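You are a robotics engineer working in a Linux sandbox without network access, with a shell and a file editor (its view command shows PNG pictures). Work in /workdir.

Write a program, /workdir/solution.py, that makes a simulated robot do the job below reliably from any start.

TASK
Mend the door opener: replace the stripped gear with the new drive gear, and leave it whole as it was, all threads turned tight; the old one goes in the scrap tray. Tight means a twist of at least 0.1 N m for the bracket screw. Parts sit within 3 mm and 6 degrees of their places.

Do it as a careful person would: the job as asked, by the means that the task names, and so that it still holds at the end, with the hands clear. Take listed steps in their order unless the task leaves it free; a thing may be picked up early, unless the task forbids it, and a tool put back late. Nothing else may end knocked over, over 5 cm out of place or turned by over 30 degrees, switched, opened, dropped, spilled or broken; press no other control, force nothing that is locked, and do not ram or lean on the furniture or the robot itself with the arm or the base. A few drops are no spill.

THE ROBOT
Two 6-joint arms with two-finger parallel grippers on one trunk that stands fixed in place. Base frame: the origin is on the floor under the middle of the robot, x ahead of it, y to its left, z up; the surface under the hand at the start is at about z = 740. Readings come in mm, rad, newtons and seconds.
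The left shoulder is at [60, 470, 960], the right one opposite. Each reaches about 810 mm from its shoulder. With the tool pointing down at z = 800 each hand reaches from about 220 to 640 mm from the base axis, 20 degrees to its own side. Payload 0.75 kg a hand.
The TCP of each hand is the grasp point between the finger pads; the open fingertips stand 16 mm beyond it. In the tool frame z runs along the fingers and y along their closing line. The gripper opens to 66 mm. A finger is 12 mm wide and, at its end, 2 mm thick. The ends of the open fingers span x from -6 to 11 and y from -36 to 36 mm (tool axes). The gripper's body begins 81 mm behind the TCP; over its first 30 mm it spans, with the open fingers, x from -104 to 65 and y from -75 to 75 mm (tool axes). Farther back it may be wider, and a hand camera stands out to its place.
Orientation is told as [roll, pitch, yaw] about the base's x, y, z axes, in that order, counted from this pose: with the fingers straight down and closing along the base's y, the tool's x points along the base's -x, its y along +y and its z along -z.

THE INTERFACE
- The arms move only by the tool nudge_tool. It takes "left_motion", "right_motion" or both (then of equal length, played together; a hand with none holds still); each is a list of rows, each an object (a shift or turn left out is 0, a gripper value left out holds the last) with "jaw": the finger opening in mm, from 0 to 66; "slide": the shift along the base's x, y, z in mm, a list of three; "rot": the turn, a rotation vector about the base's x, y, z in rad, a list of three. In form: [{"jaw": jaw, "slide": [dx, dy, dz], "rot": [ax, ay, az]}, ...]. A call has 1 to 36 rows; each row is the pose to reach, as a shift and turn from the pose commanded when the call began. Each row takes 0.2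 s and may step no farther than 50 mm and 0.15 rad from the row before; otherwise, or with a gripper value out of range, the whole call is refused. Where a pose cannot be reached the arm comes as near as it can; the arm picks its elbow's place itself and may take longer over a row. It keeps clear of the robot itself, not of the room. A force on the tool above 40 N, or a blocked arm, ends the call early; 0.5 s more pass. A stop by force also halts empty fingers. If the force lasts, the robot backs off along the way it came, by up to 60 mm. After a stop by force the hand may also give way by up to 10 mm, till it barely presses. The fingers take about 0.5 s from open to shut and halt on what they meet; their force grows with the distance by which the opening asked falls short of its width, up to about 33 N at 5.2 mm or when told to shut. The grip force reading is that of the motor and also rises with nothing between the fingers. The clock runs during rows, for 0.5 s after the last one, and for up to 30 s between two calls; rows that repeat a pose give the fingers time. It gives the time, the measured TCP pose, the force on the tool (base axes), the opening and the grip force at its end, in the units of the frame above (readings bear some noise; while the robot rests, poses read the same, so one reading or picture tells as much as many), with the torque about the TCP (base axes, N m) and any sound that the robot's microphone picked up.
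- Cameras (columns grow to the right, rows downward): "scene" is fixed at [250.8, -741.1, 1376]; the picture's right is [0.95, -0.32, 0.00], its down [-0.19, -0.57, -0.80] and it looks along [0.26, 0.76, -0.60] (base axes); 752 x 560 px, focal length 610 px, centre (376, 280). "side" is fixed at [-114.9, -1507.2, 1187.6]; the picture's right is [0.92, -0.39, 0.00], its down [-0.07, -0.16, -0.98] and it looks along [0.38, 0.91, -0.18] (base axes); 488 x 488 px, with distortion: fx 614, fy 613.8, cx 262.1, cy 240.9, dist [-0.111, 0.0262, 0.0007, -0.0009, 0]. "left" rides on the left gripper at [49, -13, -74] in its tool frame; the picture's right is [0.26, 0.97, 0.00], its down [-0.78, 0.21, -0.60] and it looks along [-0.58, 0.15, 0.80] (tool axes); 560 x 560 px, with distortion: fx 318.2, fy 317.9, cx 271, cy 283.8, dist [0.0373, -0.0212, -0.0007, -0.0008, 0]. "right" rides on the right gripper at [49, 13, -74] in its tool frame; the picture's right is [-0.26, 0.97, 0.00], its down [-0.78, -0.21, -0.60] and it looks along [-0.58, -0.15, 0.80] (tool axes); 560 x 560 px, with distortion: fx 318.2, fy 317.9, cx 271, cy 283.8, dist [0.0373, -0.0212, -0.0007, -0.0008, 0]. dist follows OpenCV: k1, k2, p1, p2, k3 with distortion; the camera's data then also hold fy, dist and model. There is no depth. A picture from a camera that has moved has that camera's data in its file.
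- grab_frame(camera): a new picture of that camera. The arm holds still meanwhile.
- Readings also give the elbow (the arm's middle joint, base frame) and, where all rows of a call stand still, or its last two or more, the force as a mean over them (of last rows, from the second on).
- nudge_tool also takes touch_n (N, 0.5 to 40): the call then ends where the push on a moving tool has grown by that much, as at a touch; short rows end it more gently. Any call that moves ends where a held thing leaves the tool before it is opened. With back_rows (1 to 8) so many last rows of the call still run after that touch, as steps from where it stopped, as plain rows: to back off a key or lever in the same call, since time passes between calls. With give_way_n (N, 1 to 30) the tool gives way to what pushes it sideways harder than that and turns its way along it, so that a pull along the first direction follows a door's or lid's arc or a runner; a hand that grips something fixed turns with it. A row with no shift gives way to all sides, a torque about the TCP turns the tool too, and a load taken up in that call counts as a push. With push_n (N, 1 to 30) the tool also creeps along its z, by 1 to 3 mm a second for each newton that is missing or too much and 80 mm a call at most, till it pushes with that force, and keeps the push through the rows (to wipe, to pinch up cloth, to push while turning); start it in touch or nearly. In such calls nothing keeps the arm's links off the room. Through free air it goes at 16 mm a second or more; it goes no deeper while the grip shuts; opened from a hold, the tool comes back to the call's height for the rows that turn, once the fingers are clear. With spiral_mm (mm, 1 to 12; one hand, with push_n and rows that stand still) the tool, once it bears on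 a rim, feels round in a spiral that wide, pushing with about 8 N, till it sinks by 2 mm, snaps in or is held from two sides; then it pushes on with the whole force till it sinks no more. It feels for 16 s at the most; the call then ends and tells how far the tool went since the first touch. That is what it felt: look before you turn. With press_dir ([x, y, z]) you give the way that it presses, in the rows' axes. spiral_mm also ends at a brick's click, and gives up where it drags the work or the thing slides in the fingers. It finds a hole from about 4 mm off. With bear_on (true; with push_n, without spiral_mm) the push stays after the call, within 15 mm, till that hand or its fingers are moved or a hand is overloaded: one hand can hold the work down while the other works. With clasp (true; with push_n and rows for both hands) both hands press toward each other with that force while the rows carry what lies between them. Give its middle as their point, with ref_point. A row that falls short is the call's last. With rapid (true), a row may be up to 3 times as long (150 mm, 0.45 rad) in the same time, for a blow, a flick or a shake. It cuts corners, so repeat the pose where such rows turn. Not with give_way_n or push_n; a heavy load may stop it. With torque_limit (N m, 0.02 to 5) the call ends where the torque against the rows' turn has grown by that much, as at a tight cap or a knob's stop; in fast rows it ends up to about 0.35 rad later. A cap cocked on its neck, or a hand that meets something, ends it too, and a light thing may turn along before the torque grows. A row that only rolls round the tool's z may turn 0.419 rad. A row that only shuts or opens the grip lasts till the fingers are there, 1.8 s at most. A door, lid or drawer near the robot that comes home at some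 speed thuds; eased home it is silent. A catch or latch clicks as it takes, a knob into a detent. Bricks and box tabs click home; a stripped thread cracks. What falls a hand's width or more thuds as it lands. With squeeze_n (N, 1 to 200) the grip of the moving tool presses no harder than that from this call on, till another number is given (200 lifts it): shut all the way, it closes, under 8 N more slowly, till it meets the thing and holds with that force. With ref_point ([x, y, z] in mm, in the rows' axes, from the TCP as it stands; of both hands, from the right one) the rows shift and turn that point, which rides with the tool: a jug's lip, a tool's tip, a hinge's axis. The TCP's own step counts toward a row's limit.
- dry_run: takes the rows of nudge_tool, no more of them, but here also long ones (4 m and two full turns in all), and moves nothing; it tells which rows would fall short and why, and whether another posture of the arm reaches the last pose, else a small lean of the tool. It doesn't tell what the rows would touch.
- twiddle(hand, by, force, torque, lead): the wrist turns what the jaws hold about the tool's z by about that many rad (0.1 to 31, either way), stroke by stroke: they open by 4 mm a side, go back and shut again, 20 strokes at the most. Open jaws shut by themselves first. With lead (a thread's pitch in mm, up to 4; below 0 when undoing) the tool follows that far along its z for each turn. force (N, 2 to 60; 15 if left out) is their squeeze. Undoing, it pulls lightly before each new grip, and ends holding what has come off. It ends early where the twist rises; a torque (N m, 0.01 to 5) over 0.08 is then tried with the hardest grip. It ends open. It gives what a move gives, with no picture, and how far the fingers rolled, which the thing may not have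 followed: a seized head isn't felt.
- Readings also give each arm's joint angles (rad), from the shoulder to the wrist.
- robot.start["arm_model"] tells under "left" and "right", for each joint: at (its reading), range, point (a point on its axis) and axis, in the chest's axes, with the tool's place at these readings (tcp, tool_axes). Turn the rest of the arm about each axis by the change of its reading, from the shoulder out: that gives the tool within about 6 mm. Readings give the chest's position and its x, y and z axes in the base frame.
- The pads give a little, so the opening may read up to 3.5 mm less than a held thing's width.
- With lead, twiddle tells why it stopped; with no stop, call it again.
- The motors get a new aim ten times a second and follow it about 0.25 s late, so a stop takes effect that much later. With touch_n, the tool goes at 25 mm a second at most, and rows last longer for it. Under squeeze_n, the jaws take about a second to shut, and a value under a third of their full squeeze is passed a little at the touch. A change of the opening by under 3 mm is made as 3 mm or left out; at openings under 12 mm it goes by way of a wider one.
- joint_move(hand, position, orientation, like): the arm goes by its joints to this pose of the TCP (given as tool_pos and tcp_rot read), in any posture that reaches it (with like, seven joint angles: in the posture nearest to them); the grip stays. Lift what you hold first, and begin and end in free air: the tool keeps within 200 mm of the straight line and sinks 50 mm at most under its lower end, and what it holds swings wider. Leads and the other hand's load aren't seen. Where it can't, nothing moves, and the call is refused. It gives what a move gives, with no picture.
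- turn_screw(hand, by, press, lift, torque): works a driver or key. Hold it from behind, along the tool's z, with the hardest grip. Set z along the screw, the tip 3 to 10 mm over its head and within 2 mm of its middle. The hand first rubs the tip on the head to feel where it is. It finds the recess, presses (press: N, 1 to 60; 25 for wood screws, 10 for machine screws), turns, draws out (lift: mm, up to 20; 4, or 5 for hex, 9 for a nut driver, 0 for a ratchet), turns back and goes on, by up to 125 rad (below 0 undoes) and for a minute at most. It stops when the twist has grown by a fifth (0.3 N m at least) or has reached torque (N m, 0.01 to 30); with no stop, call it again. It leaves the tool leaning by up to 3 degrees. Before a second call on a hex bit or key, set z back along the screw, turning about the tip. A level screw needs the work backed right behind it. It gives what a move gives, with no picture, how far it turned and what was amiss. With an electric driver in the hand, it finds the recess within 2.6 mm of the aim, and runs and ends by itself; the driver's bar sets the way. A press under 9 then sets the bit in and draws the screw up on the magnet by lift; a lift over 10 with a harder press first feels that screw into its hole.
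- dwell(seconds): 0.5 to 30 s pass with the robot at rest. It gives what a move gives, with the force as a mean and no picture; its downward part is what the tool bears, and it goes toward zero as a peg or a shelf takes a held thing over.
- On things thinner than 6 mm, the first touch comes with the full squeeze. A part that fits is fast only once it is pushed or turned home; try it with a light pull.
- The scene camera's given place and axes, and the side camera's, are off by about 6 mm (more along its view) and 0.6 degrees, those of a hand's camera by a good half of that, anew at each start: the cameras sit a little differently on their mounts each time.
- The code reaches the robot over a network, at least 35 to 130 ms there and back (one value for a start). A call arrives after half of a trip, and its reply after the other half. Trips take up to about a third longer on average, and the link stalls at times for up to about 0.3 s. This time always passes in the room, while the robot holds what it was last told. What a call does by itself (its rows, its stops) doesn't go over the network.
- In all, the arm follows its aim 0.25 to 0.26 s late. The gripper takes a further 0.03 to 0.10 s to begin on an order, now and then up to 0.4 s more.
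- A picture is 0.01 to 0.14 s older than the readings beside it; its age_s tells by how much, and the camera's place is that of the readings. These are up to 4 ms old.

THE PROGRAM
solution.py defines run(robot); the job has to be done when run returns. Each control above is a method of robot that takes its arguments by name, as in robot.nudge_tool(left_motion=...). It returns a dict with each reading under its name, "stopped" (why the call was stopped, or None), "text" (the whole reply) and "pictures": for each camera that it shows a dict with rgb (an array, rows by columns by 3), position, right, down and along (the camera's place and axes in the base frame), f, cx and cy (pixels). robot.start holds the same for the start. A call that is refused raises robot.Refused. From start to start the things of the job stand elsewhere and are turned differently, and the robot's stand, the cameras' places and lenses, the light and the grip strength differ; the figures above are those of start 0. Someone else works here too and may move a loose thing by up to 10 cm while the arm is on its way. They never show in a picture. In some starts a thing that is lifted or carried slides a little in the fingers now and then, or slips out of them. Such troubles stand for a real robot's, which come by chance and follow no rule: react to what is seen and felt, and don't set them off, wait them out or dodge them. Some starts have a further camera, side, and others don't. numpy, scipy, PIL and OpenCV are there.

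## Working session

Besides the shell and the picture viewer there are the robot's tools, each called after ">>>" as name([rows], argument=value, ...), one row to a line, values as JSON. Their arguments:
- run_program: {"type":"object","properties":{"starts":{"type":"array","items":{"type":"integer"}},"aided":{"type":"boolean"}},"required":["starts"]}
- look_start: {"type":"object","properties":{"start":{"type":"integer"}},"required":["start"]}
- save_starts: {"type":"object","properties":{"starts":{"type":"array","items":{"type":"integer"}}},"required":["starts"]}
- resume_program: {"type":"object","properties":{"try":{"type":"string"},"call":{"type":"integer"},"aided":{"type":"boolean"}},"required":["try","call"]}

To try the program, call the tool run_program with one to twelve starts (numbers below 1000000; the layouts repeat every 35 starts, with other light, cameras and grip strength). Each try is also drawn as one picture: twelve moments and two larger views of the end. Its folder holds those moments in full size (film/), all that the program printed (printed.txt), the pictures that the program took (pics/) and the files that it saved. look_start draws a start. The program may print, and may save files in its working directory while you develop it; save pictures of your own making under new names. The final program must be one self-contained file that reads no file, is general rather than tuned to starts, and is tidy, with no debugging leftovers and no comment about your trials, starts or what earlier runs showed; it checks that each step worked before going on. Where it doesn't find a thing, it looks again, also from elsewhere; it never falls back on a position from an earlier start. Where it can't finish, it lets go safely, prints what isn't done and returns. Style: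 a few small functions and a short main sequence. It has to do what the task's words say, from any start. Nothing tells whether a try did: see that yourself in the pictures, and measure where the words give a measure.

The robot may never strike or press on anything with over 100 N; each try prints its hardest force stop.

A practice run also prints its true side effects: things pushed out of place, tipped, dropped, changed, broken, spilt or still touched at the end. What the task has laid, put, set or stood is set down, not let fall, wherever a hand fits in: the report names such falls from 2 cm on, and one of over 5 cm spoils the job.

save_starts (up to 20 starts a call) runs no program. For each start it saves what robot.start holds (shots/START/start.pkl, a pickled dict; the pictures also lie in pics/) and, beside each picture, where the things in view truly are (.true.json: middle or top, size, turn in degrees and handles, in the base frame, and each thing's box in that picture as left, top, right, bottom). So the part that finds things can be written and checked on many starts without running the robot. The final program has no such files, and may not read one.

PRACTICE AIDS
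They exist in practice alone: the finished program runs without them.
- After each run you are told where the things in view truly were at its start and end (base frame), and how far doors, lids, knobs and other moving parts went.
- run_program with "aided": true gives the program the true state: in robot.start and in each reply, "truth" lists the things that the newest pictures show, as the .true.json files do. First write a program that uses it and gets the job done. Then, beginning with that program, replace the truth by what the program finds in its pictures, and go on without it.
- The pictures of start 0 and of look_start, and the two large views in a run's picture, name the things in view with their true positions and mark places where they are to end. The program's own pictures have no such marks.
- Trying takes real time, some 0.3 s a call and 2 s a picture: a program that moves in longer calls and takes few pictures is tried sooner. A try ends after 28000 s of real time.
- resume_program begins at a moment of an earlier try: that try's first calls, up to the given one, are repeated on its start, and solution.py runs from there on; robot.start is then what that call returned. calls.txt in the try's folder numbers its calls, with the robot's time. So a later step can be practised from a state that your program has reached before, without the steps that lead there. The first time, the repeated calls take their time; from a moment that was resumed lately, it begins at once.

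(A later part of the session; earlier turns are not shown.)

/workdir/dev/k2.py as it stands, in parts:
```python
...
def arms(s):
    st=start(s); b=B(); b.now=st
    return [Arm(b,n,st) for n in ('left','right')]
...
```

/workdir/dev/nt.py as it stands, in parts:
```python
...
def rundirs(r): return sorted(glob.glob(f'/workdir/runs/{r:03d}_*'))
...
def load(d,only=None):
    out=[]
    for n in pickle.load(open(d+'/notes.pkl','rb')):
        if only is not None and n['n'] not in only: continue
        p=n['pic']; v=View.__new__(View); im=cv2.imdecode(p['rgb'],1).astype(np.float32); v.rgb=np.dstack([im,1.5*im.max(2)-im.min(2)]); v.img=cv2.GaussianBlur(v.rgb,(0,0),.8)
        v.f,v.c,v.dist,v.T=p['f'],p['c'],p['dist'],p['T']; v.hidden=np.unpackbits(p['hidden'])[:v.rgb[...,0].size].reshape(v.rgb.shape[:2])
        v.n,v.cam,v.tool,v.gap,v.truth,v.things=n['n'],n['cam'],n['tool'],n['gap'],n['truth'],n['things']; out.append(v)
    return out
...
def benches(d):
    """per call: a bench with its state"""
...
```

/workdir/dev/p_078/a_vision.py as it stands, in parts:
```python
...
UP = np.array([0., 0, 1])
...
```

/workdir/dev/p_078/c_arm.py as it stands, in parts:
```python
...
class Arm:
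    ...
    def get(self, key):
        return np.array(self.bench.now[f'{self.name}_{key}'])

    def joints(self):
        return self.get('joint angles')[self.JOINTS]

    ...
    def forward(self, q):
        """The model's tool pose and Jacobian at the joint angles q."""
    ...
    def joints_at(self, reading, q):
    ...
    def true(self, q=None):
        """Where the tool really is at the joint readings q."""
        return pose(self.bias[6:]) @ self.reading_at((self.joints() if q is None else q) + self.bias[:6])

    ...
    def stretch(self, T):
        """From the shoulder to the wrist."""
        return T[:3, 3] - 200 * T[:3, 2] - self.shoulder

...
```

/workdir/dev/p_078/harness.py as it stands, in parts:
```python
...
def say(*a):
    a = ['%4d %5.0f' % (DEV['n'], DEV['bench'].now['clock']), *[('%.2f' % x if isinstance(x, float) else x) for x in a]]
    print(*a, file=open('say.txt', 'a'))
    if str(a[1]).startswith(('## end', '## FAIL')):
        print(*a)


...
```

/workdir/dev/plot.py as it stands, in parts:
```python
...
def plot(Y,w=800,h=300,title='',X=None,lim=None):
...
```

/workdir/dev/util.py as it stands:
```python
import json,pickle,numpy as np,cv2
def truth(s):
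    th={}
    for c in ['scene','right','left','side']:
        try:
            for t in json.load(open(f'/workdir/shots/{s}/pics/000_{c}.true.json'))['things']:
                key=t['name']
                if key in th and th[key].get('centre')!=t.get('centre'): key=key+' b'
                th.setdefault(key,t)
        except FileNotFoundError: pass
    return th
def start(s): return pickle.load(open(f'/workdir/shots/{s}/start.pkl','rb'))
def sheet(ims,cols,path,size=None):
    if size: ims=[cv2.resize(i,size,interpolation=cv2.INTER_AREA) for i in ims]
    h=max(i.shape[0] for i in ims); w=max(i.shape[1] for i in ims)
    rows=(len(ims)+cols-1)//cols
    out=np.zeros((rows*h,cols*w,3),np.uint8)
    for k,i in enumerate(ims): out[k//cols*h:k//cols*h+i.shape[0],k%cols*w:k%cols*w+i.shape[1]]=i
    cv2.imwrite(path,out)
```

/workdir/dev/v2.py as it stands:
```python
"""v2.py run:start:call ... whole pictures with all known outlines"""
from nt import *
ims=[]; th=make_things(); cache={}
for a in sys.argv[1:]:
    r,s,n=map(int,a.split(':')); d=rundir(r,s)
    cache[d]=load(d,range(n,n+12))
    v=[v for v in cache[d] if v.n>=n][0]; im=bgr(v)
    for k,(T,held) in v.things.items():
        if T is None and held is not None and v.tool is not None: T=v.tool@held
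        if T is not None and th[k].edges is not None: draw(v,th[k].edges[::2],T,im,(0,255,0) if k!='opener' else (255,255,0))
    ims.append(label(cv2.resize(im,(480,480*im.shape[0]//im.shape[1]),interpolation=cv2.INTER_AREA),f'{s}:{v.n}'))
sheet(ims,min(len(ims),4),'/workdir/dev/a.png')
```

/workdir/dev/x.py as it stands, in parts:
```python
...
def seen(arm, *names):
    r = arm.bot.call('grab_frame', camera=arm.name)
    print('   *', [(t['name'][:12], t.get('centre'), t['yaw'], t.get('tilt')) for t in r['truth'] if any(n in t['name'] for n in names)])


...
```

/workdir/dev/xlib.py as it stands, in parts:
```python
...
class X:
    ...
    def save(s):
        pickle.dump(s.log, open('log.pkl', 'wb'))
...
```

```bash
cd /workdir/dev; cat > h1.py <<'E'
"""h1.py run start a b name... : truth of things per call"""
import sys,pickle,glob,numpy as np
r,s,a,b=map(int,sys.argv[1:5]); d=glob.glob(f'/workdir/runs/{r:03d}_start{s}')[0]
for n,name,kw,rep in pickle.load(open(d+'/log.pkl','rb')):
    if a<=n<=b:
        hand=[k[:-7] for k in kw if k.endswith('_motion')]
        h=hand[0] if hand else kw.get('hand')
        print(n,name,h,*( [np.round(rep[h+'_tool_pos'],1),rep[h+'_ft_force'],rep[h+'_finger_gap']] if h else []),[(t['centre'],t.get('yaw'),t.get('tilt')) for t in rep.get('truth',[]) if any(x in t['name'] for x in sys.argv[5:]) and 'centre' in t],rep.get('heard') or '',str(rep.get('stopped') or '')[:60])
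E
python3 h1.py 80 371 975 1000 cap | cut -c1-200
```

```text
975 grab_frame None [([400.0, 11.0, 879.0], -110.0, 1)]  
976 nudge_tool left [403.6   6.8 893.5] [-3.7, 4.0, -0.9] 23.0 [([401.0, 10.0, 881.0], -110.0, 0)]  
977 nudge_tool left [403.9   5.3 890.6] [7.4, -8.4, 1.8] 23.0 [([401.0, 8.0, 879.0], -110.0, 0)]  
978 nudge_tool left [402.4   6.9 892. ] [-9.2, 12.9, -0.7] 23.0 [([400.0, 10.0, 880.0], -110.0, 1)]  
979 nudge_tool left [402.6   6.7 889.8] [-4.8, 7.8, 0.8] 23.0 [([400.0, 10.0, 878.0], -110.0, 1)]  
980 nudge_tool left [403.1   6.2 885.8] [-5.4, 7.1, -0.3] 23.0 [([400.0, 9.0, 874.0], -110.0, 1)]  
981 nudge_tool left [402.4   6.1 880.9] [-2.8, 4.4, 0.3] 23.0 [([400.0, 9.0, 869.0], -110.0, 1)]  
982 nudge_tool left [402.5   6.5 879.4] [-7.9, 10.8, -1.6] 23.0 [([400.0, 10.0, 867.0], -110.0, 1)]  
983 nudge_tool left [402.9   6.6 879.5] [-3.6, 6.3, 0.2] 23.0 [([400.0, 10.0, 867.0], -110.0, 1)]  
984 nudge_tool left [402.9   6.5 879.5] [-4.7, 5.8, -0.4] 23.0 [([400.0, 10.0, 867.0], -110.0, 1)]  
985 nudge_tool left [403.    6.4 879.4] [-3.8, 6.1, 0.0] 23.0 [([400.0, 10.0, 867.0], -110.0, 1)]  
986 nudge_tool left [404.7   4.1 875.5] [0.2, 0.6, 2.1] 23.0 [([402.0, 7.0, 863.0], -110.0, 1)]  
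987 nudge_tool left [404.8   3.2 865.7] [3.5, -4.5, 3.3] 23.0 [([402.0, 7.0, 855.0], -114.0, 25)]  stopped in row 2 (left hand): it sank and bears again, or is
988 joint_move left [404.7   3.4 865.9] [-7.1, 10.0, -2.1] 23.0 [([402.0, 7.0, 855.0], -114.0, 25)]  
989 nudge_tool left [404.8   3.2 866. ] [0.3, 1.1, 2.2] 23.0 [([402.0, 7.0, 855.0], -114.0, 25)]  
990 nudge_tool left [405.    2.9 865.9] [1.4, -2.0, 6.4] 23.0 [([402.0, 7.0, 855.0], -114.0, 25)]  
991 nudge_tool left [405.1   2.8 865.7] [-0.4, 0.1, 9.4] 23.0 [([402.0, 7.0, 855.0], -114.0, 26)]  
992 nudge_tool left [405.1   2.8 865.6] [2.3, -4.5, 12.5] 23.0 [([402.0, 7.0, 855.0], -114.0, 26)]  
993 nudge_tool left [405.7   2.6 865.4] [1.4, -3.2, 13.9] 23.0 [([402.0, 7.0, 855.0], -114.0, 27)]  
994 nudge_tool left [406.    1.4 865.4] [1.0, -1.8, 16.3] 23.0 [([403.0, 6.0, 855.0], -115.0, 29)]  
995 nudge_tool left [4.065e+02 7.000e-01 8.653e+02] [0.0, -1.6, 16.2] 22.8 [([403.0, 5.0, 855.0], -115.0, 31)]  
996 nudge_tool left [4.069e+02 2.000e-01 8.655e+02] [-0.1, 1.1, 17.4] 23.0 [([404.0, 4.0, 855.0], -116.0, 33)]  
997 nudge_tool left [407.9  -1.  865.2] [1.7, -2.1, 19.6] 22.8 [([404.0, 4.0, 855.0], -116.0, 34)]  
998 nudge_tool left [408.6  -2.2 863.8] [1.1, -1.1, 17.1] 22.8 [([405.0, 2.0, 854.0], -118.0, 38)]  
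999 nudge_tool left [409.8  -3.3 862.8] [0.5, -2.0, 18.2] 22.8 [([406.0, 1.0, 854.0], -120.0, 41)]  
1000 nudge_tool left [410.4  -4.7 861. ] [2.6, -4.9, 17.8] 22.8 [([407.0, 0.0, 853.0], -124.0, 45)]  
```

```bash
cd /workdir/dev; cat > h2.py <<'E'
"""landing statistics"""
import sys,glob,re,numpy as np,collections
np.set_printoptions(precision=1,suppress=True,linewidth=200)
S=collections.defaultdict(list)
def vec(l): return np.array(l[l.index('[')+1:l.index(']')].split(),float)
for r in sys.argv[1:]:
  for d in sorted(glob.glob(f'/workdir/runs/{int(r):03d}_*')):
    L=open(d+'/say.txt').read().splitlines(); step=''; seen=set()
    for i,l in enumerate(L):
        w=l.split()
        if len(w)<3: continue
        if w[2]=='##': step=w[3]
        if w[2]=='landed' and step in('7','8','14','15','13') and step not in seen:
            seen.add(step); a=vec(l); b=vec(L[i-1]) if '[' in L[i-1] else a*0
            nxt=[m for m in L[i+1:i+8] if m.split()[2] in('seek','pressed')]
            S[step].append((d[-12:],w[0],b,a,int(w[-1]),sum(m.split()[2]=='seek' for m in nxt), int(nxt[0].split()[1])-int(w[1]) if nxt else 0))
for k,v in S.items():
    e=np.array([np.linalg.norm(x[3][:2]) for x in v]); z=np.array([x[3][2] for x in v])
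    print('step',k,len(v),'xy pct',np.percentile(e,[50,75,90,100]),'z',np.percentile(z,[10,50,90]),'iters',np.percentile([x[4] for x in v],[50,90]))
    for x in v:
        if np.linalg.norm(x[3][:2])>1.6 or x[5]>1 or x[4]==20: print('    ',*x)
E
python3 h2.py 68 72 79 80
```

```text
step 7 45 xy pct [0.9 1.2 1.9 2.8] z [-6.1 -2.9 -0.8] iters [ 9.  13.6]
     068_start109 396 [-0.4  0.2  3.9] [ 1.6 -2.3 -2. ] 8 0 0
     068_start130 445 [-0.2 -0.2 -0.1] [ 1.6  1.1 -3.5] 9 0 0
     072_start107 398 [0.2 0.4 4.6] [ 0.7 -1.1 -1.4] 8 2 4
     072_start109 395 [-0.4  0.1  4.3] [ 2.  -0.9 -1.5] 8 3 4
     072_start137 420 [ 0.3 -0.3  4.8] [-0.3 -0.1 -3.4] 8 2 9
     072_start143 381 [ 0.4 -0.   4.2] [-0.9  1.6 -1.9] 7 1 24
     072_start154 409 [-0.2 -0.2  2.5] [ 0.5 -0.9 -0.9] 10 2 5
     072_start159 414 [0.1 0.  2.4] [-0.6  1.8 -1.9] 19 1 13
     072_start173 494 [-0.8 -0.   0.7] [0.1 0.2 0.7] 20 3 4
     079_start350 400 [-0.1 -0.5  1.2] [ 0.8 -1.9  0.7] 9 2 4
     079_start352 477 [ 0.  -0.2  4.2] [-0.3 -0.6 -1.5] 11 2 9
     079_start354 420 [ 0.2 -0.3  2.5] [ 0.6 -0.3 -3.5] 8 3 4
     079_start357 404 [0.4 0.3 2.6] [-0.6 -0.7 -2.3] 10 3 4
     079_start361 406 [ 0.2 -0.2  0.7] [ 0.5 -0.1 -2.9] 11 2 9
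     080_start364 462 [ 0.4 -0.1  5.2] [ 0.6 -1.7 -1.4] 8 2 10
     080_start366 405 [-0.   0.4  0.6] [ 0.5  0.  -0.1] 13 2 9
     080_start367 418 [-0.1  0.4  4.2] [ 0.8 -0.6 -2.3] 7 2 4
     080_start368 438 [0.4 0.2 2.9] [-0.4  1.  -3.5] 11 2 9
     080_start372 411 [ 0.4 -0.1  2.7] [-1.2 -0.5 -2.4] 13 2 5
step 8 44 xy pct [1.1 1.8 2.3 2.6] z [-4.9 -2.9 -0.7] iters [ 8. 14.]
     068_start106 477 [-0.1 -0.5  0.5] [ 1.8  1.5 -1.8] 15 0 16
     068_start111 469 [ 0.1 -0.3  4.8] [ 0.3  2.1 -7.2] 5 0 6
     068_start120 448 [-0.1  0.4  2.5] [ 1.6 -2.1 -2. ] 9 0 0
     068_start127 446 [-0.2 -0.3  4.1] [ 1.1  1.4 -3.9] 7 0 10
     068_start131 451 [0.4 0.1 2.5] [ 1.6 -1.8 -2.5] 9 0 17
     072_start107 464 [-0.5  0.1  4. ] [ 0.9 -0.1 -2.5] 6 3 21
     072_start128 456 [ 0.1 -0.4  3.3] [ 1.2  1.9 -2.2] 10 1 8
     072_start159 466 [ 0.8  0.5 -2.4] [ 0.8  0.3 -2.1] 20 1 12
     079_start350 441 [0.2 0.4 3.1] [1.4 1.8 0.3] 5 1 9
     079_start355 450 [ 0.2 -0.4  3.5] [ 1.6  1.6 -0.7] 9 1 7
     079_start357 452 [ 0.  -0.   3.3] [ 1.   1.3 -1.1] 7 1 7
     079_start360 504 [-0.2 -0.2  1.2] [ 0.8 -1.6  0.5] 6 1 8
     079_start361 450 [ 0.4 -0.2  4.9] [ 1.   1.4 -1.1] 8 1 11
     080_start368 486 [-0.1  0.1  4.5] [ 1.1 -1.3 -1.1] 10 1 8
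     080_start369 461 [-1.1 -0.8  1.4] [-1.  -0.6  0.8] 20 3 22
     080_start372 454 [-0.3 -0.1  3.8] [ 1.8  1.5 -0.9] 10 1 7
     080_start373 424 [ 0.3 -0.1  3.2] [ 1.3  1.6 -0.9] 8 1 9
step 13 38 xy pct [1.2 1.6 1.9 3.6] z [-6.8 -5.8 -4.9] iters [ 7. 20.]
     068_start106 826 [ 0.2 -1.6  5.6] [ 1.4 -0.9 -5.2] 20 0 0
     068_start110 809 [-0.1 -0.4  5.8] [ 2.4  1.  -5.3] 5 0 0
     068_start127 801 [0.5 0.1 5.1] [-1.8  0.5 -5.3] 17 0 0
     068_start137 983 [ 0.1 -0.1  4.9] [ 1.1  1.4 -5. ] 8 0 0
     072_start107 812 [ 0.1 -1.2  5.2] [ 0.7  0.2 -5.9] 20 0 0
     072_start137 792 [0.5 0.1 5.3] [-0.  -0.2 -6. ] 20 0 0
     072_start152 779 [-0.2  1.3  5. ] [-1.1 -0.3 -5.7] 20 0 0
     072_start159 782 [ 1.1 -0.7  4.4] [ 0.2  1.9 -4.6] 20 0 0
     079_start353 787 [-0.  -0.4  5.3] [ 1.1  1.6 -6.2] 7 0 0
     079_start360 817 [ 0.3 -0.1  4.7] [ 0.7  1.5 -6.1] 6 0 0
     079_start361 852 [0.2 0.  5.8] [ 1.5  1.2 -5.7] 4 0 0
     080_start365 790 [ 0.1 -0.5  6.4] [3.6 0.1 1.5] 4 0 0
     080_start366 786 [ 0.1 -0.5  6. ] [ 2.3  1.5 -4.1] 4 0 0
step 14 37 xy pct [1.  1.7 2.1 2.7] z [-4.3 -2.8 -0.3] iters [ 8. 14.]
     068_start105 860 [ 0.1 -0.2  3.7] [ 0.8  1.6 -2.3] 3 0 11
     068_start106 864 [-0.2 -0.3  4. ] [ 1.1  2.5 -2.8] 6 0 11
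     068_start127 840 [-0.3 -0.1  2. ] [ 1.6  1.6 -3.1] 8 0 0
     068_start137 1029 [-0.3  0.3  2.7] [ 1.  -1.4 -2.8] 10 0 6
     072_start107 849 [-0.2 -0.1  5. ] [ 1.  -1.6 -2.3] 5 2 4
     072_start109 820 [-0.3  0.3  1.3] [ 1.1 -1.8 -0.2] 9 2 5
     072_start120 836 [0.2 0.2 3.6] [ 1.1 -1.1 -0.8] 7 2 6
     072_start148 1018 [-0.1  0.3 -0.3] [ 0.   0.2 -1.1] 13 2 3
     072_start173 1002 [-0.5  0.1  0.7] [ 0.5 -0.8 -3. ] 9 2 3
     079_start352 911 [ 0.8 -0.3  0.5] [ 0.1 -0.8 -0.5] 20 1 21
     079_start353 823 [-0.   0.3  5.6] [ 0.5 -0.8 -3.5] 4 2 4
     079_start355 840 [0.3 0.4 3.9] [ 0.9  0.4 -4. ] 11 2 6
     079_start356 807 [0.3 0.3 0.6] [ 1.2 -1.2 -0.2] 6 2 6
     079_start360 858 [-0.3  0.1  3.2] [-1.1  0.7 -3.5] 7 2 5
     079_start361 895 [0.4 0.1 3.9] [-1.9 -0.8 -1.9] 8 1 19
     080_start364 879 [ 0.2 -0.1  2. ] [ 1.  -1.2 -1.1] 10 2 5
     080_start365 834 [-0.3 -0.1  2.2] [-1.8 -0.4 -2.8] 8 2 5
     080_start366 820 [-0.3  0.3  2.8] [ 0.9 -1.3 -1. ] 3 2 5
     080_start371 943 [ 0.2 -0.2  4.7] [ 1.4 -1.7  0.8] 11 1 4
     080_start372 830 [0.4 0.1 3. ] [ 0.7  1.  -1.3] 12 2 4
step 15 37 xy pct [1.  1.7 2.  2.7] z [-4.9 -2.3 -0.7] iters [ 7. 15.]
     068_start105 909 [-0.2  0.7  1.8] [ 1.4  1.5 -2.5] 20 0 9
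     068_start127 896 [ 0.  -0.3  2.2] [ 1.5  1.  -3.4] 20 0 14
     072_start107 883 [-0.4  0.1  4. ] [ 1.3 -1.4 -1. ] 3 1 3
     072_start152 859 [0.4 0.1 3.8] [ 0.5 -1.8 -1. ] 7 1 5
     072_start159 853 [0.4 0.2 4.2] [-2.1  1.6 -1.3] 6 1 3
     079_start352 947 [ 0.3 -0.1  4.9] [ 1.5 -1.3 -2.9] 7 1 5
     079_start354 889 [0.3 0.3 3.5] [ 1.1 -1.4 -1.2] 6 1 4
     080_start365 875 [-0.1 -0.   3.5] [ 1.6 -1.9 -0.8] 7 1 5
     080_start367 910 [-0.3 -0.3  2.3] [ 1.6  0.6 -1.9] 10 1 6
     080_start371 986 [-0.2  0.4  3.7] [ 1.6 -2.  -0.2] 9 1 6
```

```bash
cd /workdir/dev; cat > h3.py <<'E'
"""final landing step by joint"""
from nt import *
import collections
def vec(l): return np.array(l[l.index('[')+1:l.index(']')].split(),float)
rows=[]
for r in sys.argv[1:]:
  for d in rundirs(int(r)):
    L=open(d+'/say.txt').read().splitlines(); step=''; want={}
    for i,l in enumerate(L):
        w=l.split()
        if len(w)<3: continue
        if w[2]=='##': step=w[3]
        if w[2]=='landed' and L[i-1].split()[2]=='land' and int(w[0])==int(L[i-1].split()[0])+1: want[int(w[0])]=(int(step),vec(L[i-1]),vec(l))
    prev=None
    for n,B in benches(d):
        if n in want and prev is not None:
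            k=int(np.argmax([norm(a.joints()-b.joints()) for a,b in zip(B.arms,prev.arms)])); a0,a1=prev.arms[k],B.arms[k]
            q0,q1=a0.joints(),a1.joints(); m0,m1=a0.joints_at(a0.aim,q0),a1.joints_at(a1.aim,q1)
            T,J=a0.forward(q0); rad=(T[:3,3]-a0.shoulder)*[1,1,0]; rad/=norm(rad); tan=np.cross(UP,rad)
            s,b,a=want[n]
            rows.append(np.r_[s,b@rad,b@tan,b[2],a@rad,a@tan,a[2],q0-m0,m1-m0,q1-q0,rad@J[:3],norm(a0.stretch(a0.true()))])
        prev=B
np.save('land.npy',rows)
E
python3 h3.py 72 79 80; cat > h4.py <<'E'
import numpy as np
np.set_printoptions(precision=2,suppress=True,linewidth=200)
R=np.load('land.npy')
for steps in ((7,),(8,),(14,),(15,),(13,),(11,12),(3,4,9,10)):
    X=R[np.isin(R[:,0],steps)]
    print(steps,len(X),'before',X[:,1:4].mean(0),'after',X[:,4:7].mean(0),'sd',X[:,4:7].std(0))
    print('   off mrad',1e3*X[:,7:13].mean(0),'sd',1e3*X[:,7:13].std(0)); print('   cmd',1e3*X[:,13:19].mean(0),'got',1e3*X[:,19:25].mean(0),'sd(got-cmd)',1e3*(X[:,19:25]-X[:,13:19]).std(0),'Jrad',X[:,25:31].mean(0).round())
E
python3 h4.py
```

```text
(7,) 33 before [0.07 0.02 3.34] after [ 0.02  0.   -2.38] sd [1.01 0.45 2.02]
   off mrad [ 0.29 11.08  8.43 -0.72  0.04  0.67] sd [1.38 6.28 8.23 2.73 6.31 2.98]
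   cmd [ 0.04 13.62 -0.93  0.11 -4.89  0.02] got [-0.12  9.7   1.76  0.64 -6.   -0.42] sd(got-cmd) [0.49 4.52 9.39 2.05 7.26 1.69] Jrad [   0.  -68. -241.    1. -194.    0.]
(8,) 32 before [-0.04 -0.1   3.7 ] after [ 0.56 -0.02 -2.44] sd [1.12 0.36 1.75]
   off mrad [ 0.15 14.64  6.97 -0.25  2.86 -0.22] sd [4.73 5.63 9.48 4.11 7.71 2.37]
   cmd [ 0.12 13.75 -0.06 -0.05 -6.89  0.37] got [  0.16   9.81   2.    -0.06 -10.03   0.06] sd(got-cmd) [0.48 4.65 5.84 2.13 7.03 1.3 ] Jrad [   0.  -87. -245.    1. -200.    0.]
(14,) 29 before [-0.02 -0.03  2.83] after [ 0.54 -0.14 -1.96] sd [1.06 0.46 1.55]
   off mrad [-0.11 12.41  7.54 -0.62  2.27  0.43] sd [1.44 5.13 7.92 3.84 6.51 2.26]
   cmd [-0.16 12.59 -0.28  0.26 -5.73 -0.04] got [-0.07  8.55  0.28  0.41 -7.   -0.14] sd(got-cmd) [0.53 4.33 4.94 2.78 6.6  1.08] Jrad [  -0.  -78. -245.    1. -199.    0.]
(15,) 35 before [-0.05 -0.    3.01] after [ 0.39 -0.02 -1.75] sd [1.24 0.5  1.53]
   off mrad [ 0.2  11.16  8.89 -0.78  0.41  0.84] sd [1.15 3.75 3.8  2.76 5.3  2.47]
   cmd [-0.03 12.61 -0.09 -0.18 -5.89  0.02] got [-0.06  7.51  1.77  0.09 -7.54  0.03] sd(got-cmd) [0.49 3.34 4.22 1.99 5.76 1.04] Jrad [  -0.  -81. -238.   -0. -200.   -0.]
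(13,) 29 before [ 0.   -0.08  5.34] after [ 0.42  0.04 -5.54] sd [1.12 0.7  1.5 ]
   off mrad [ 0.54  6.47 10.24  0.53  0.24  0.19] sd [3.55 3.34 3.99 5.95 3.74 7.7 ]
   cmd [  0.26  40.24   0.18  -0.27 -18.09   0.58] got [  0.1   35.86  -0.48  -0.1  -17.38   0.38] sd(got-cmd) [1.67 3.64 1.54 4.5  3.54 6.61] Jrad [   0.  -13. -313.   -4. -182.   -0.]
(11, 12) 86 before [0.01 0.04 2.39] after [0.73 0.27 0.94] sd [1.22 0.78 1.6 ]
   off mrad [-0.51 14.98  8.2  -3.66  0.62  0.04] sd [ 3.22 12.53 24.15  4.86 13.75  5.88]
   cmd [-0.04 10.4   0.18  0.61 -4.87 -0.18] got [-0.06  3.95 -1.77  1.52 -2.87  1.37] sd(got-cmd) [ 1.15  5.87 11.34  3.38  8.36  4.6 ] Jrad [  -0.  -10. -176.   19. -184.    0.]
(3, 4, 9, 10) 1245 before [-0.06  0.01  3.01] after [ 0.31 -0.    0.75] sd [0.99 0.41 1.77]
   off mrad [-0.04 12.7   5.99 -0.28  0.34 -0.28] sd [2.09 8.9  7.14 2.91 5.88 3.06]
   cmd [-0.    9.22 -0.04  0.02 -6.3   0.03] got [-0.02  4.1   0.45  0.1  -5.17 -0.07] sd(got-cmd) [0.66 3.67 4.57 2.12 5.43 1.88] Jrad [  -0. -123. -288.    1. -199.   -0.]
```

```bash
cd /workdir/dev; cat >> h4.py <<'E'
X=R[np.isin(R[:,0],(7,8,14,15))]
off=X[:,7:13]; after=off+X[:,19:25]-X[:,13:19]
print('corr before', np.corrcoef(off[:,1:5].T)); print('corr after',np.corrcoef(after[:,1:5].T), 1e3*after.mean(0),1e3*after.std(0))
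for j in (1,2,3,4): print(j,np.polyfit(off[:,j],after[:,j],1),np.corrcoef(off[:,j],after[:,j])[0,1])
A=np.c_[np.ones(len(X)),1e3*off[:,1:5],1e3*X[:,14],X[:,1]]
c=np.linalg.lstsq(A,X[:,4],rcond=None)[0]; np.set_printoptions(precision=3); print(c,(X[:,4]-A@c).std(),X[:,4].std())
import matplotlib; matplotlib.use('agg'); import matplotlib.pyplot as p
f,a=p.subplots(1,3,figsize=(15,5)); a[0].plot(1e3*off[:,2],1e3*off[:,4],'.');a[0].plot(1e3*after[:,2],1e3*after[:,4],'.'); a[1].plot(1e3*off[:,4],X[:,4],'.'); a[2].plot(X[:,-1],1e3*off[:,4],'.'); p.savefig('a.png',dpi=70)
E
python3 h4.py | tail -18
```

```text
   off mrad [-0.51 14.98  8.2  -3.66  0.62  0.04] sd [ 3.22 12.53 24.15  4.86 13.75  5.88]
   cmd [-0.04 10.4   0.18  0.61 -4.87 -0.18] got [-0.06  3.95 -1.77  1.52 -2.87  1.37] sd(got-cmd) [ 1.15  5.87 11.34  3.38  8.36  4.6 ] Jrad [  -0.  -10. -176.   19. -184.    0.]
(3, 4, 9, 10) 1245 before [-0.06  0.01  3.01] after [ 0.31 -0.    0.75] sd [0.99 0.41 1.77]
   off mrad [-0.04 12.7   5.99 -0.28  0.34 -0.28] sd [2.09 8.9  7.14 2.91 5.88 3.06]
   cmd [-0.    9.22 -0.04  0.02 -6.3   0.03] got [-0.02  4.1   0.45  0.1  -5.17 -0.07] sd(got-cmd) [0.66 3.67 4.57 2.12 5.43 1.88] Jrad [  -0. -123. -288.    1. -199.   -0.]
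corr before [[ 1.   -0.81 -0.05  0.61]
 [-0.81  1.    0.08 -0.73]
 [-0.05  0.08  1.   -0.18]
 [ 0.61 -0.73 -0.18  1.  ]]
corr after [[ 1.   -0.69 -0.02  0.68]
 [-0.69  1.   -0.09 -0.78]
 [-0.02 -0.09  1.   -0.09]
 [ 0.68 -0.78 -0.09  1.  ]] [ 0.12  8.01  9.82 -0.36 -0.45  0.23] [2.56 4.53 6.72 3.21 5.1  2.65]
1 [0.54 0.  ] 0.6515239795501843
2 [0.53 0.01] 0.5997356490417214
3 [0.73 0.  ] 0.769977571052514
4 [ 0.28 -0.  ] 0.3616936207054513
[ 0.673 -0.014  0.087  0.04   0.184 -0.08  -0.003] 0.7483782132949498 1.1355529685965362Traceback (most recent call last):
  File "/workdir/dev/h4.py", line 14, in <module>
    import matplotlib; matplotlib.use('agg'); import matplotlib.pyplot as p
    ^^^^^^^^^^^^^^^^^
ModuleNotFoundError: No module named 'matplotlib'
```

```bash
cd /workdir/dev; sed -n '/## 8/,$p' /workdir/runs/080_start369/say.txt | head -34 | cut -c1-190; python3 h1.py 80 369 426 472 bracket | cut -c1-220; python3 v2.py 80:369:422 80:369:436 80:369:439 80:369:474
```

```text
 416   722 ## 8 put the bracket back
 416   722 choose bracket left cost 4.07 tilt 0.00 [280. -27. 756.] -0.00 30 [436.  46. 812.] -0.72 30
 417   723   route left [array([438.,  45., 893.]), array([438.,  45., 900.]), array([281., -29., 900.]), array([281., -29., 810.])] room 1.37 [array([16.37, 81.15]), array([ 23.  , 132.43])
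 422   730   locate left [-0.  0.  0.] [0. 0. 0.] 0.00 [2.48 1.71 1.02]
 422   730 spot bracket [0.69 0.1  0.22] [0.24 0.   0.12] 0.96
 422   730    * bearing bracket [297.0, -16.0, 763.0] -66.00 0
 422   730    * bracket screw [274.0, 38.0, 756.0] -88.00 0
 422   730    * bracket screw [320.0, -70.0, 756.0] -90.00 0
 428   738 pinched bracket [0.4  0.19 0.13] 40.0 [ 0.6 -1.4  0.2]
 429   740    ease [ -0.51   1.58 -23.61] [-0.4 -0.9 -3.8]
 430   742    ease [ -0.19   0.75 -14.07] [ 2.7 -5.8 -6.3]
 431   744    ease [-1.46  3.06 -7.23] [ 1.  -0.8 -6.4]
 432   746    ease [-1.33  2.85 -4.12] [ 0.7 -1.7 -5.9]
 432   746   route left [array([280., -26., 800.]), array([280., -26., 900.]), array([491., 114., 906.])] room 9.64 [array([ 24.64, 133.78]), array([34.02, 43.8 ])]
 434   753 peek [71.94 53.37  2.7 ] -0.53
 436   754   locate left [-0.83  0.2  -0.28] [ 0.05  0.16 -0.05] 0.74 [0.46 0.62 0.77]
 436   754   route left [array([488., 116., 903.]), array([436.,  44., 891.])] room 1.00 [array([30.27, 48.93]), array([15.  , 27.98])]
 439   758   locate left [0.47 0.28 0.25] [-0.07  0.    0.07] 1.00 [0.43 0.85 0.29]
 439   758 in hand bracket [-0.24  0.53 -0.01] [-0.02 -5.42 -0.05] 0.26 at [436.65  47.37 874.72] 39.6
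 439   758    * bearing bracket [451.0, 63.0, 870.0] -90.00 1
 439   758    * bracket screw [452.0, 121.0, 864.0] -113.00 1
 439   758    * bracket screw [450.0, 5.0, 862.0] -114.00 1
 440   759     land [ 0.52 -0.57 18.92]
 441   760     land [-0.21  0.33 14.13]
 442   761     land [-1.27  1.17 14.65]
 443   763     land [-1.13  0.8  11.77]
 444   764     land [ 0.01 -0.36  8.85]
 445   765     land [-0.24 -0.59  6.55]
 446   766     land [-0.21 -0.91  6.16]
 447   768     land [-0.24 -1.04  6.06]
 448   769     land [-0.55 -1.51  5.21]
 449   770     land [-0.75 -1.55  3.21]
 450   771     land [-0.83 -1.48  3.13]
 451   773     land [-0.86 -1.54  3.05]
426 nudge_tool left [297.9 -20.1 770.3] [0.9, -2.1, -0.7] 64.0 [([297.0, -16.0, 763.0], -66.0, 0), ([274.0, 38.0, 756.0], -88.0, 0), ([320.0, -70.0, 756.0], -90.0, 0)]  
427 nudge_tool left [297.4 -19.3 768.3] [2.9, -6.3, 0.5] 64.0 [([297.0, -16.0, 763.0], -66.0, 0), ([274.0, 38.0, 756.0], -88.0, 0), ([320.0, -70.0, 756.0], -90.0, 0)]  
428 nudge_tool left [296.8 -18.9 768.5] [0.6, -1.4, 0.2] 40.0 [([296.0, -15.0, 764.0], -66.0, 0), ([274.0, 38.0, 756.0], -89.0, 0), ([319.0, -69.0, 756.0], -90.0, 0)]  
429 nudge_tool left [296.  -17.5 778.7] [-0.4, -0.9, -3.8] 40.3 [([295.0, -12.0, 764.0], -66.0, 1), ([273.0, 42.0, 757.0], -89.0, 1), ([318.0, -66.0, 755.0], -90.0, 1)]  
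430 nudge_tool left [296.4 -18.4 788.2] [2.7, -5.8, -6.3] 39.6 [([295.0, -13.0, 773.0], -66.0, 1), ([273.0, 41.0, 767.0], -89.0, 1), ([318.0, -67.0, 765.0], -90.0, 1)]  
431 nudge_tool left [295.2 -16.1 795. ] [1.0, -0.8, -6.4] 39.6 [([294.0, -10.0, 780.0], -66.0, 2), ([272.0, 43.0, 775.0], -89.0, 2), ([316.0, -64.0, 771.0], -90.0, 2)]  
432 nudge_tool left [295.4 -16.3 798.1] [0.7, -1.7, -5.9] 39.6 [([294.0, -10.0, 783.0], -67.0, 2), ([272.0, 43.0, 777.0], -89.0, 2), ([317.0, -64.0, 774.0], -91.0, 2)]  
433 nudge_tool left [295.  -15.8 890.4] [0.7, -2.2, -7.4] 39.6 [([294.0, -9.0, 876.0], -67.0, 3), ([272.0, 45.0, 871.0], -89.0, 3), ([316.0, -63.0, 866.0], -91.0, 3)]  
434 nudge_tool left [502.6 129.2 901.1] [-11.5, 8.9, -3.3] 39.6 [([502.0, 135.0, 884.0], -90.0, 1), ([503.0, 193.0, 878.0], -113.0, 1), ([501.0, 77.0, 876.0], -114.0, 1)]  
435 dwell None [([502.0, 135.0, 884.0], -90.0, 1), ([504.0, 193.0, 878.0], -113.0, 1), ([501.0, 77.0, 876.0], -114.0, 1)]  
436 grab_frame None [([502.0, 135.0, 884.0], -90.0, 1), ([504.0, 193.0, 878.0], -113.0, 1), ([501.0, 77.0, 876.0], -114.0, 1)]  
437 nudge_tool left [451.1  56.9 886.7] [-6.9, 8.2, -1.9] 39.6 [([451.0, 63.0, 870.0], -90.0, 1), ([452.0, 121.0, 864.0], -113.0, 1), ([450.0, 5.0, 862.0], -114.0, 1)]  
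438 dwell None [([451.0, 63.0, 870.0], -90.0, 1), ([452.0, 121.0, 864.0], -113.0, 1), ([450.0, 5.0, 862.0], -114.0, 1)]  
439 grab_frame None [([451.0, 63.0, 870.0], -90.0, 1), ([452.0, 121.0, 864.0], -113.0, 1), ([450.0, 5.0, 862.0], -114.0, 1)]  
440 nudge_tool left [451.1  55.1 885.4] [5.1, -5.7, -1.1] 39.6 [([451.0, 61.0, 869.0], -90.0, 0), ([452.0, 119.0, 862.0], -113.0, 0), ([450.0, 3.0, 861.0], -114.0, 0)]  
441 nudge_tool left [450.4  56.  880.6] [-1.4, 2.1, -2.8] 39.6 [([450.0, 62.0, 865.0], -90.0, 1), ([451.0, 120.0, 858.0], -113.0, 1), ([449.0, 4.0, 856.0], -114.0, 1)]  
442 nudge_tool left [449.4  56.8 881.1] [-8.5, 9.8, -3.5] 39.6 [([449.0, 63.0, 865.0], -90.0, 1), ([450.0, 121.0, 858.0], -113.0, 1), ([448.0, 5.0, 857.0], -114.0, 1)]  
443 nudge_tool left [449.6  56.4 878.2] [-7.1, 7.6, -2.4] 39.6 [([449.0, 63.0, 862.0], -90.0, 1), ([450.0, 121.0, 855.0], -113.0, 1), ([448.0, 4.0, 854.0], -114.0, 1)]  
444 nudge_tool left [450.7  55.3 875.3] [-4.0, 5.7, -0.7] 39.6 [([450.0, 62.0, 859.0], -90.0, 1), ([451.0, 119.0, 852.0], -113.0, 1), ([449.0, 3.0, 851.0], -114.0, 1)]  
445 nudge_tool left [450.4  55.  873. ] [-2.4, 1.1, 0.8] 39.6 [([450.0, 61.0, 857.0], -90.0, 1), ([452.0, 119.0, 850.0], -113.0, 1), ([449.0, 3.0, 849.0], -114.0, 1)]  
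446 nudge_tool left [450.4  54.7 872.6] [-1.6, 1.1, 0.8] 39.6 [([450.0, 61.0, 857.0], -90.0, 1), ([452.0, 119.0, 850.0], -113.0, 1), ([449.0, 2.0, 848.0], -114.0, 1)]  
447 nudge_tool left [450.4  54.6 872.5] [-7.0, 6.7, 0.0] 39.6 [([450.0, 61.0, 856.0], -90.0, 1), ([452.0, 119.0, 850.0], -113.0, 1), ([449.0, 2.0, 848.0], -114.0, 1)]  
448 nudge_tool left [450.   54.  871.7] [2.5, -3.8, 0.9] 39.6 [([450.0, 60.0, 855.0], -91.0, 1), ([451.0, 118.0, 849.0], -113.0, 1), ([448.0, 2.0, 847.0], -115.0, 1)]  
449 nudge_tool left [449.8  54.  869.7] [5.3, -7.1, 1.5] 39.6 [([450.0, 60.0, 853.0], -91.0, 1), ([451.0, 118.0, 847.0], -113.0, 1), ([448.0, 2.0, 845.0], -115.0, 1)]  
450 nudge_tool left [449.7  54.  869.6] [-5.3, 3.1, -2.1] 39.6 [([450.0, 60.0, 853.0], -91.0, 1), ([451.0, 118.0, 847.0], -113.0, 1), ([448.0, 2.0, 845.0], -115.0, 1)]  
451 nudge_tool left [449.6  53.8 869.6] [4.6, -8.1, 1.4] 39.6 [([450.0, 60.0, 853.0], -91.0, 2), ([452.0, 118.0, 847.0], -114.0, 2), ([448.0, 2.0, 844.0], -115.0, 2)]  
452 nudge_tool left [449.5  53.8 869.6] [-4.2, 2.2, -1.7] 39.6 [([450.0, 60.0, 853.0], -91.0, 2), ([452.0, 118.0, 847.0], -114.0, 2), ([448.0, 2.0, 844.0], -115.0, 2)]  
453 nudge_tool left [449.4  54.  869.5] [-3.3, 0.2, -3.2] 39.6 [([450.0, 61.0, 853.0], -91.0, 1), ([452.0, 118.0, 846.0], -114.0, 1), ([447.0, 2.0, 845.0], -115.0, 1)]  
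454 nudge_tool left [449.4  53.8 869.4] [8.2, -10.6, 2.4] 39.6 [([450.0, 61.0, 853.0], -92.0, 1), ([452.0, 118.0, 847.0], -114.0, 1), ([447.0, 2.0, 844.0], -116.0, 1)]  
455 nudge_tool left [449.4  53.9 868.9] [1.2, -4.9, -0.9] 39.6 [([450.0, 61.0, 853.0], -92.0, 1), ([452.0, 118.0, 846.0], -114.0, 1), ([447.0, 2.0, 844.0], -116.0, 1)]  
456 nudge_tool left [449.3  53.9 868.9] [-4.6, 2.5, -2.9] 39.6 [([450.0, 61.0, 853.0], -92.0, 1), ([453.0, 118.0, 846.0], -114.0, 1), ([447.0, 2.0, 844.0], -116.0, 1)]  
457 nudge_tool left [449.3  53.8 868.9] [6.7, -12.0, 1.3] 39.6 [([450.0, 61.0, 853.0], -92.0, 2), ([453.0, 118.0, 846.0], -114.0, 2), ([447.0, 2.0, 844.0], -116.0, 2)]  
458 nudge_tool left [449.1  53.9 868.1] [7.3, -13.2, 1.0] 39.6 [([450.0, 61.0, 852.0], -92.0, 2), ([453.0, 118.0, 845.0], -115.0, 2), ([447.0, 2.0, 844.0], -116.0, 2)]  
459 nudge_tool left [449.   53.9 868.1] [1.3, -6.1, -1.6] 39.6 [([450.0, 61.0, 852.0], -92.0, 2), ([453.0, 118.0, 845.0], -115.0, 2), ([447.0, 2.0, 843.0], -116.0, 2)]  
460 nudge_tool left [449.   53.9 868.1] [4.7, -11.1, 0.0] 39.6 [([450.0, 61.0, 852.0], -92.0, 2), ([453.0, 118.0, 845.0], -115.0, 2), ([447.0, 2.0, 843.0], -116.0, 2)]  
461 nudge_tool left [449.1  54.1 867.6] [-2.2, -2.2, 0.9] 39.6 [([450.0, 61.0, 851.0], -92.0, 2), ([453.0, 118.0, 844.0], -115.0, 2), ([447.0, 2.0, 844.0], -116.0, 2)]  
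462 nudge_tool left [449.5  54.1 832.3] [6.2, -11.1, 11.4] 39.6 [([450.0, 61.0, 819.0], -91.0, 1), ([447.0, 118.0, 819.0], -103.0, 50), ([452.0, 3.0, 819.0], -102.0, 43)]  
463 joint_move left [449.4  53.9 832.3] [-1.0, 1.5, -1.3] 39.6 [([450.0, 61.0, 819.0], -91.0, 1), ([447.0, 118.0, 819.0], -103.0, 50), ([453.0, 3.0, 819.0], -102.0, 43)]  
464 nudge_tool left [448.9  53.8 831.4] [12.4, -8.7, 9.7] 39.6 [([450.0, 60.0, 819.0], -90.0, 2), ([445.0, 118.0, 819.0], -103.0, 49), ([453.0, 2.0, 819.0], -104.0, 37)]  
465 joint_move left [448.8  53.8 831.5] [0.4, -0.6, -2.6] 39.6 [([450.0, 60.0, 819.0], -90.0, 2), ([445.0, 118.0, 819.0], -103.0, 49), ([453.0, 2.0, 819.0], -104.0, 37)]  
466 nudge_tool left [448.5  54.1 831.3] [7.1, -1.8, 6.5] 39.6 [([450.0, 60.0, 819.0], -89.0, 4), ([445.0, 118.0, 819.0], -102.0, 46), ([455.0, 2.0, 819.0], -104.0, 32)]  
467 joint_move left [448.5  54.1 831.5] [2.6, -1.9, -1.7] 39.6 [([450.0, 60.0, 819.0], -89.0, 4), ([445.0, 118.0, 819.0], -102.0, 46), ([455.0, 2.0, 819.0], -104.0, 32)]  
468 nudge_tool left [448.6  54.  831.5] [1.7, -1.9, -1.2] 39.6 [([450.0, 60.0, 819.0], -89.0, 4), ([445.0, 118.0, 819.0], -102.0, 46), ([455.0, 2.0, 819.0], -104.0, 32)]  
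469 nudge_tool left [448.9  53.7 831.5] [1.3, -1.3, 2.6] 39.6 [([450.0, 60.0, 819.0], -89.0, 5), ([445.0, 118.0, 819.0], -102.0, 46), ([455.0, 2.0, 819.0], -104.0, 32)]  
470 nudge_tool left [449.   53.7 831.4] [1.8, -3.1, 9.8] 39.6 [([450.0, 60.0, 819.0], -89.0, 5), ([445.0, 118.0, 819.0], -102.0, 47), ([455.0, 2.0, 819.0], -104.0, 32)]  
471 nudge_tool left [449.6  52.7 831.3] [1.0, 0.2, 1.5] 59.6 [([450.0, 60.0, 818.0], -89.0, 0), ([446.0, 118.0, 818.0], -103.0, 39), ([454.0, 2.0, 817.0], -103.0, 36)]  
472 nudge_tool left [449.   52.  890.8] [1.5, -2.3, -3.1] 59.6 [([450.0, 60.0, 818.0], -89.0, 0), ([446.0, 118.0, 818.0], -103.0, 39), ([454.0, 2.0, 817.0], -103.0, 36)]  
```

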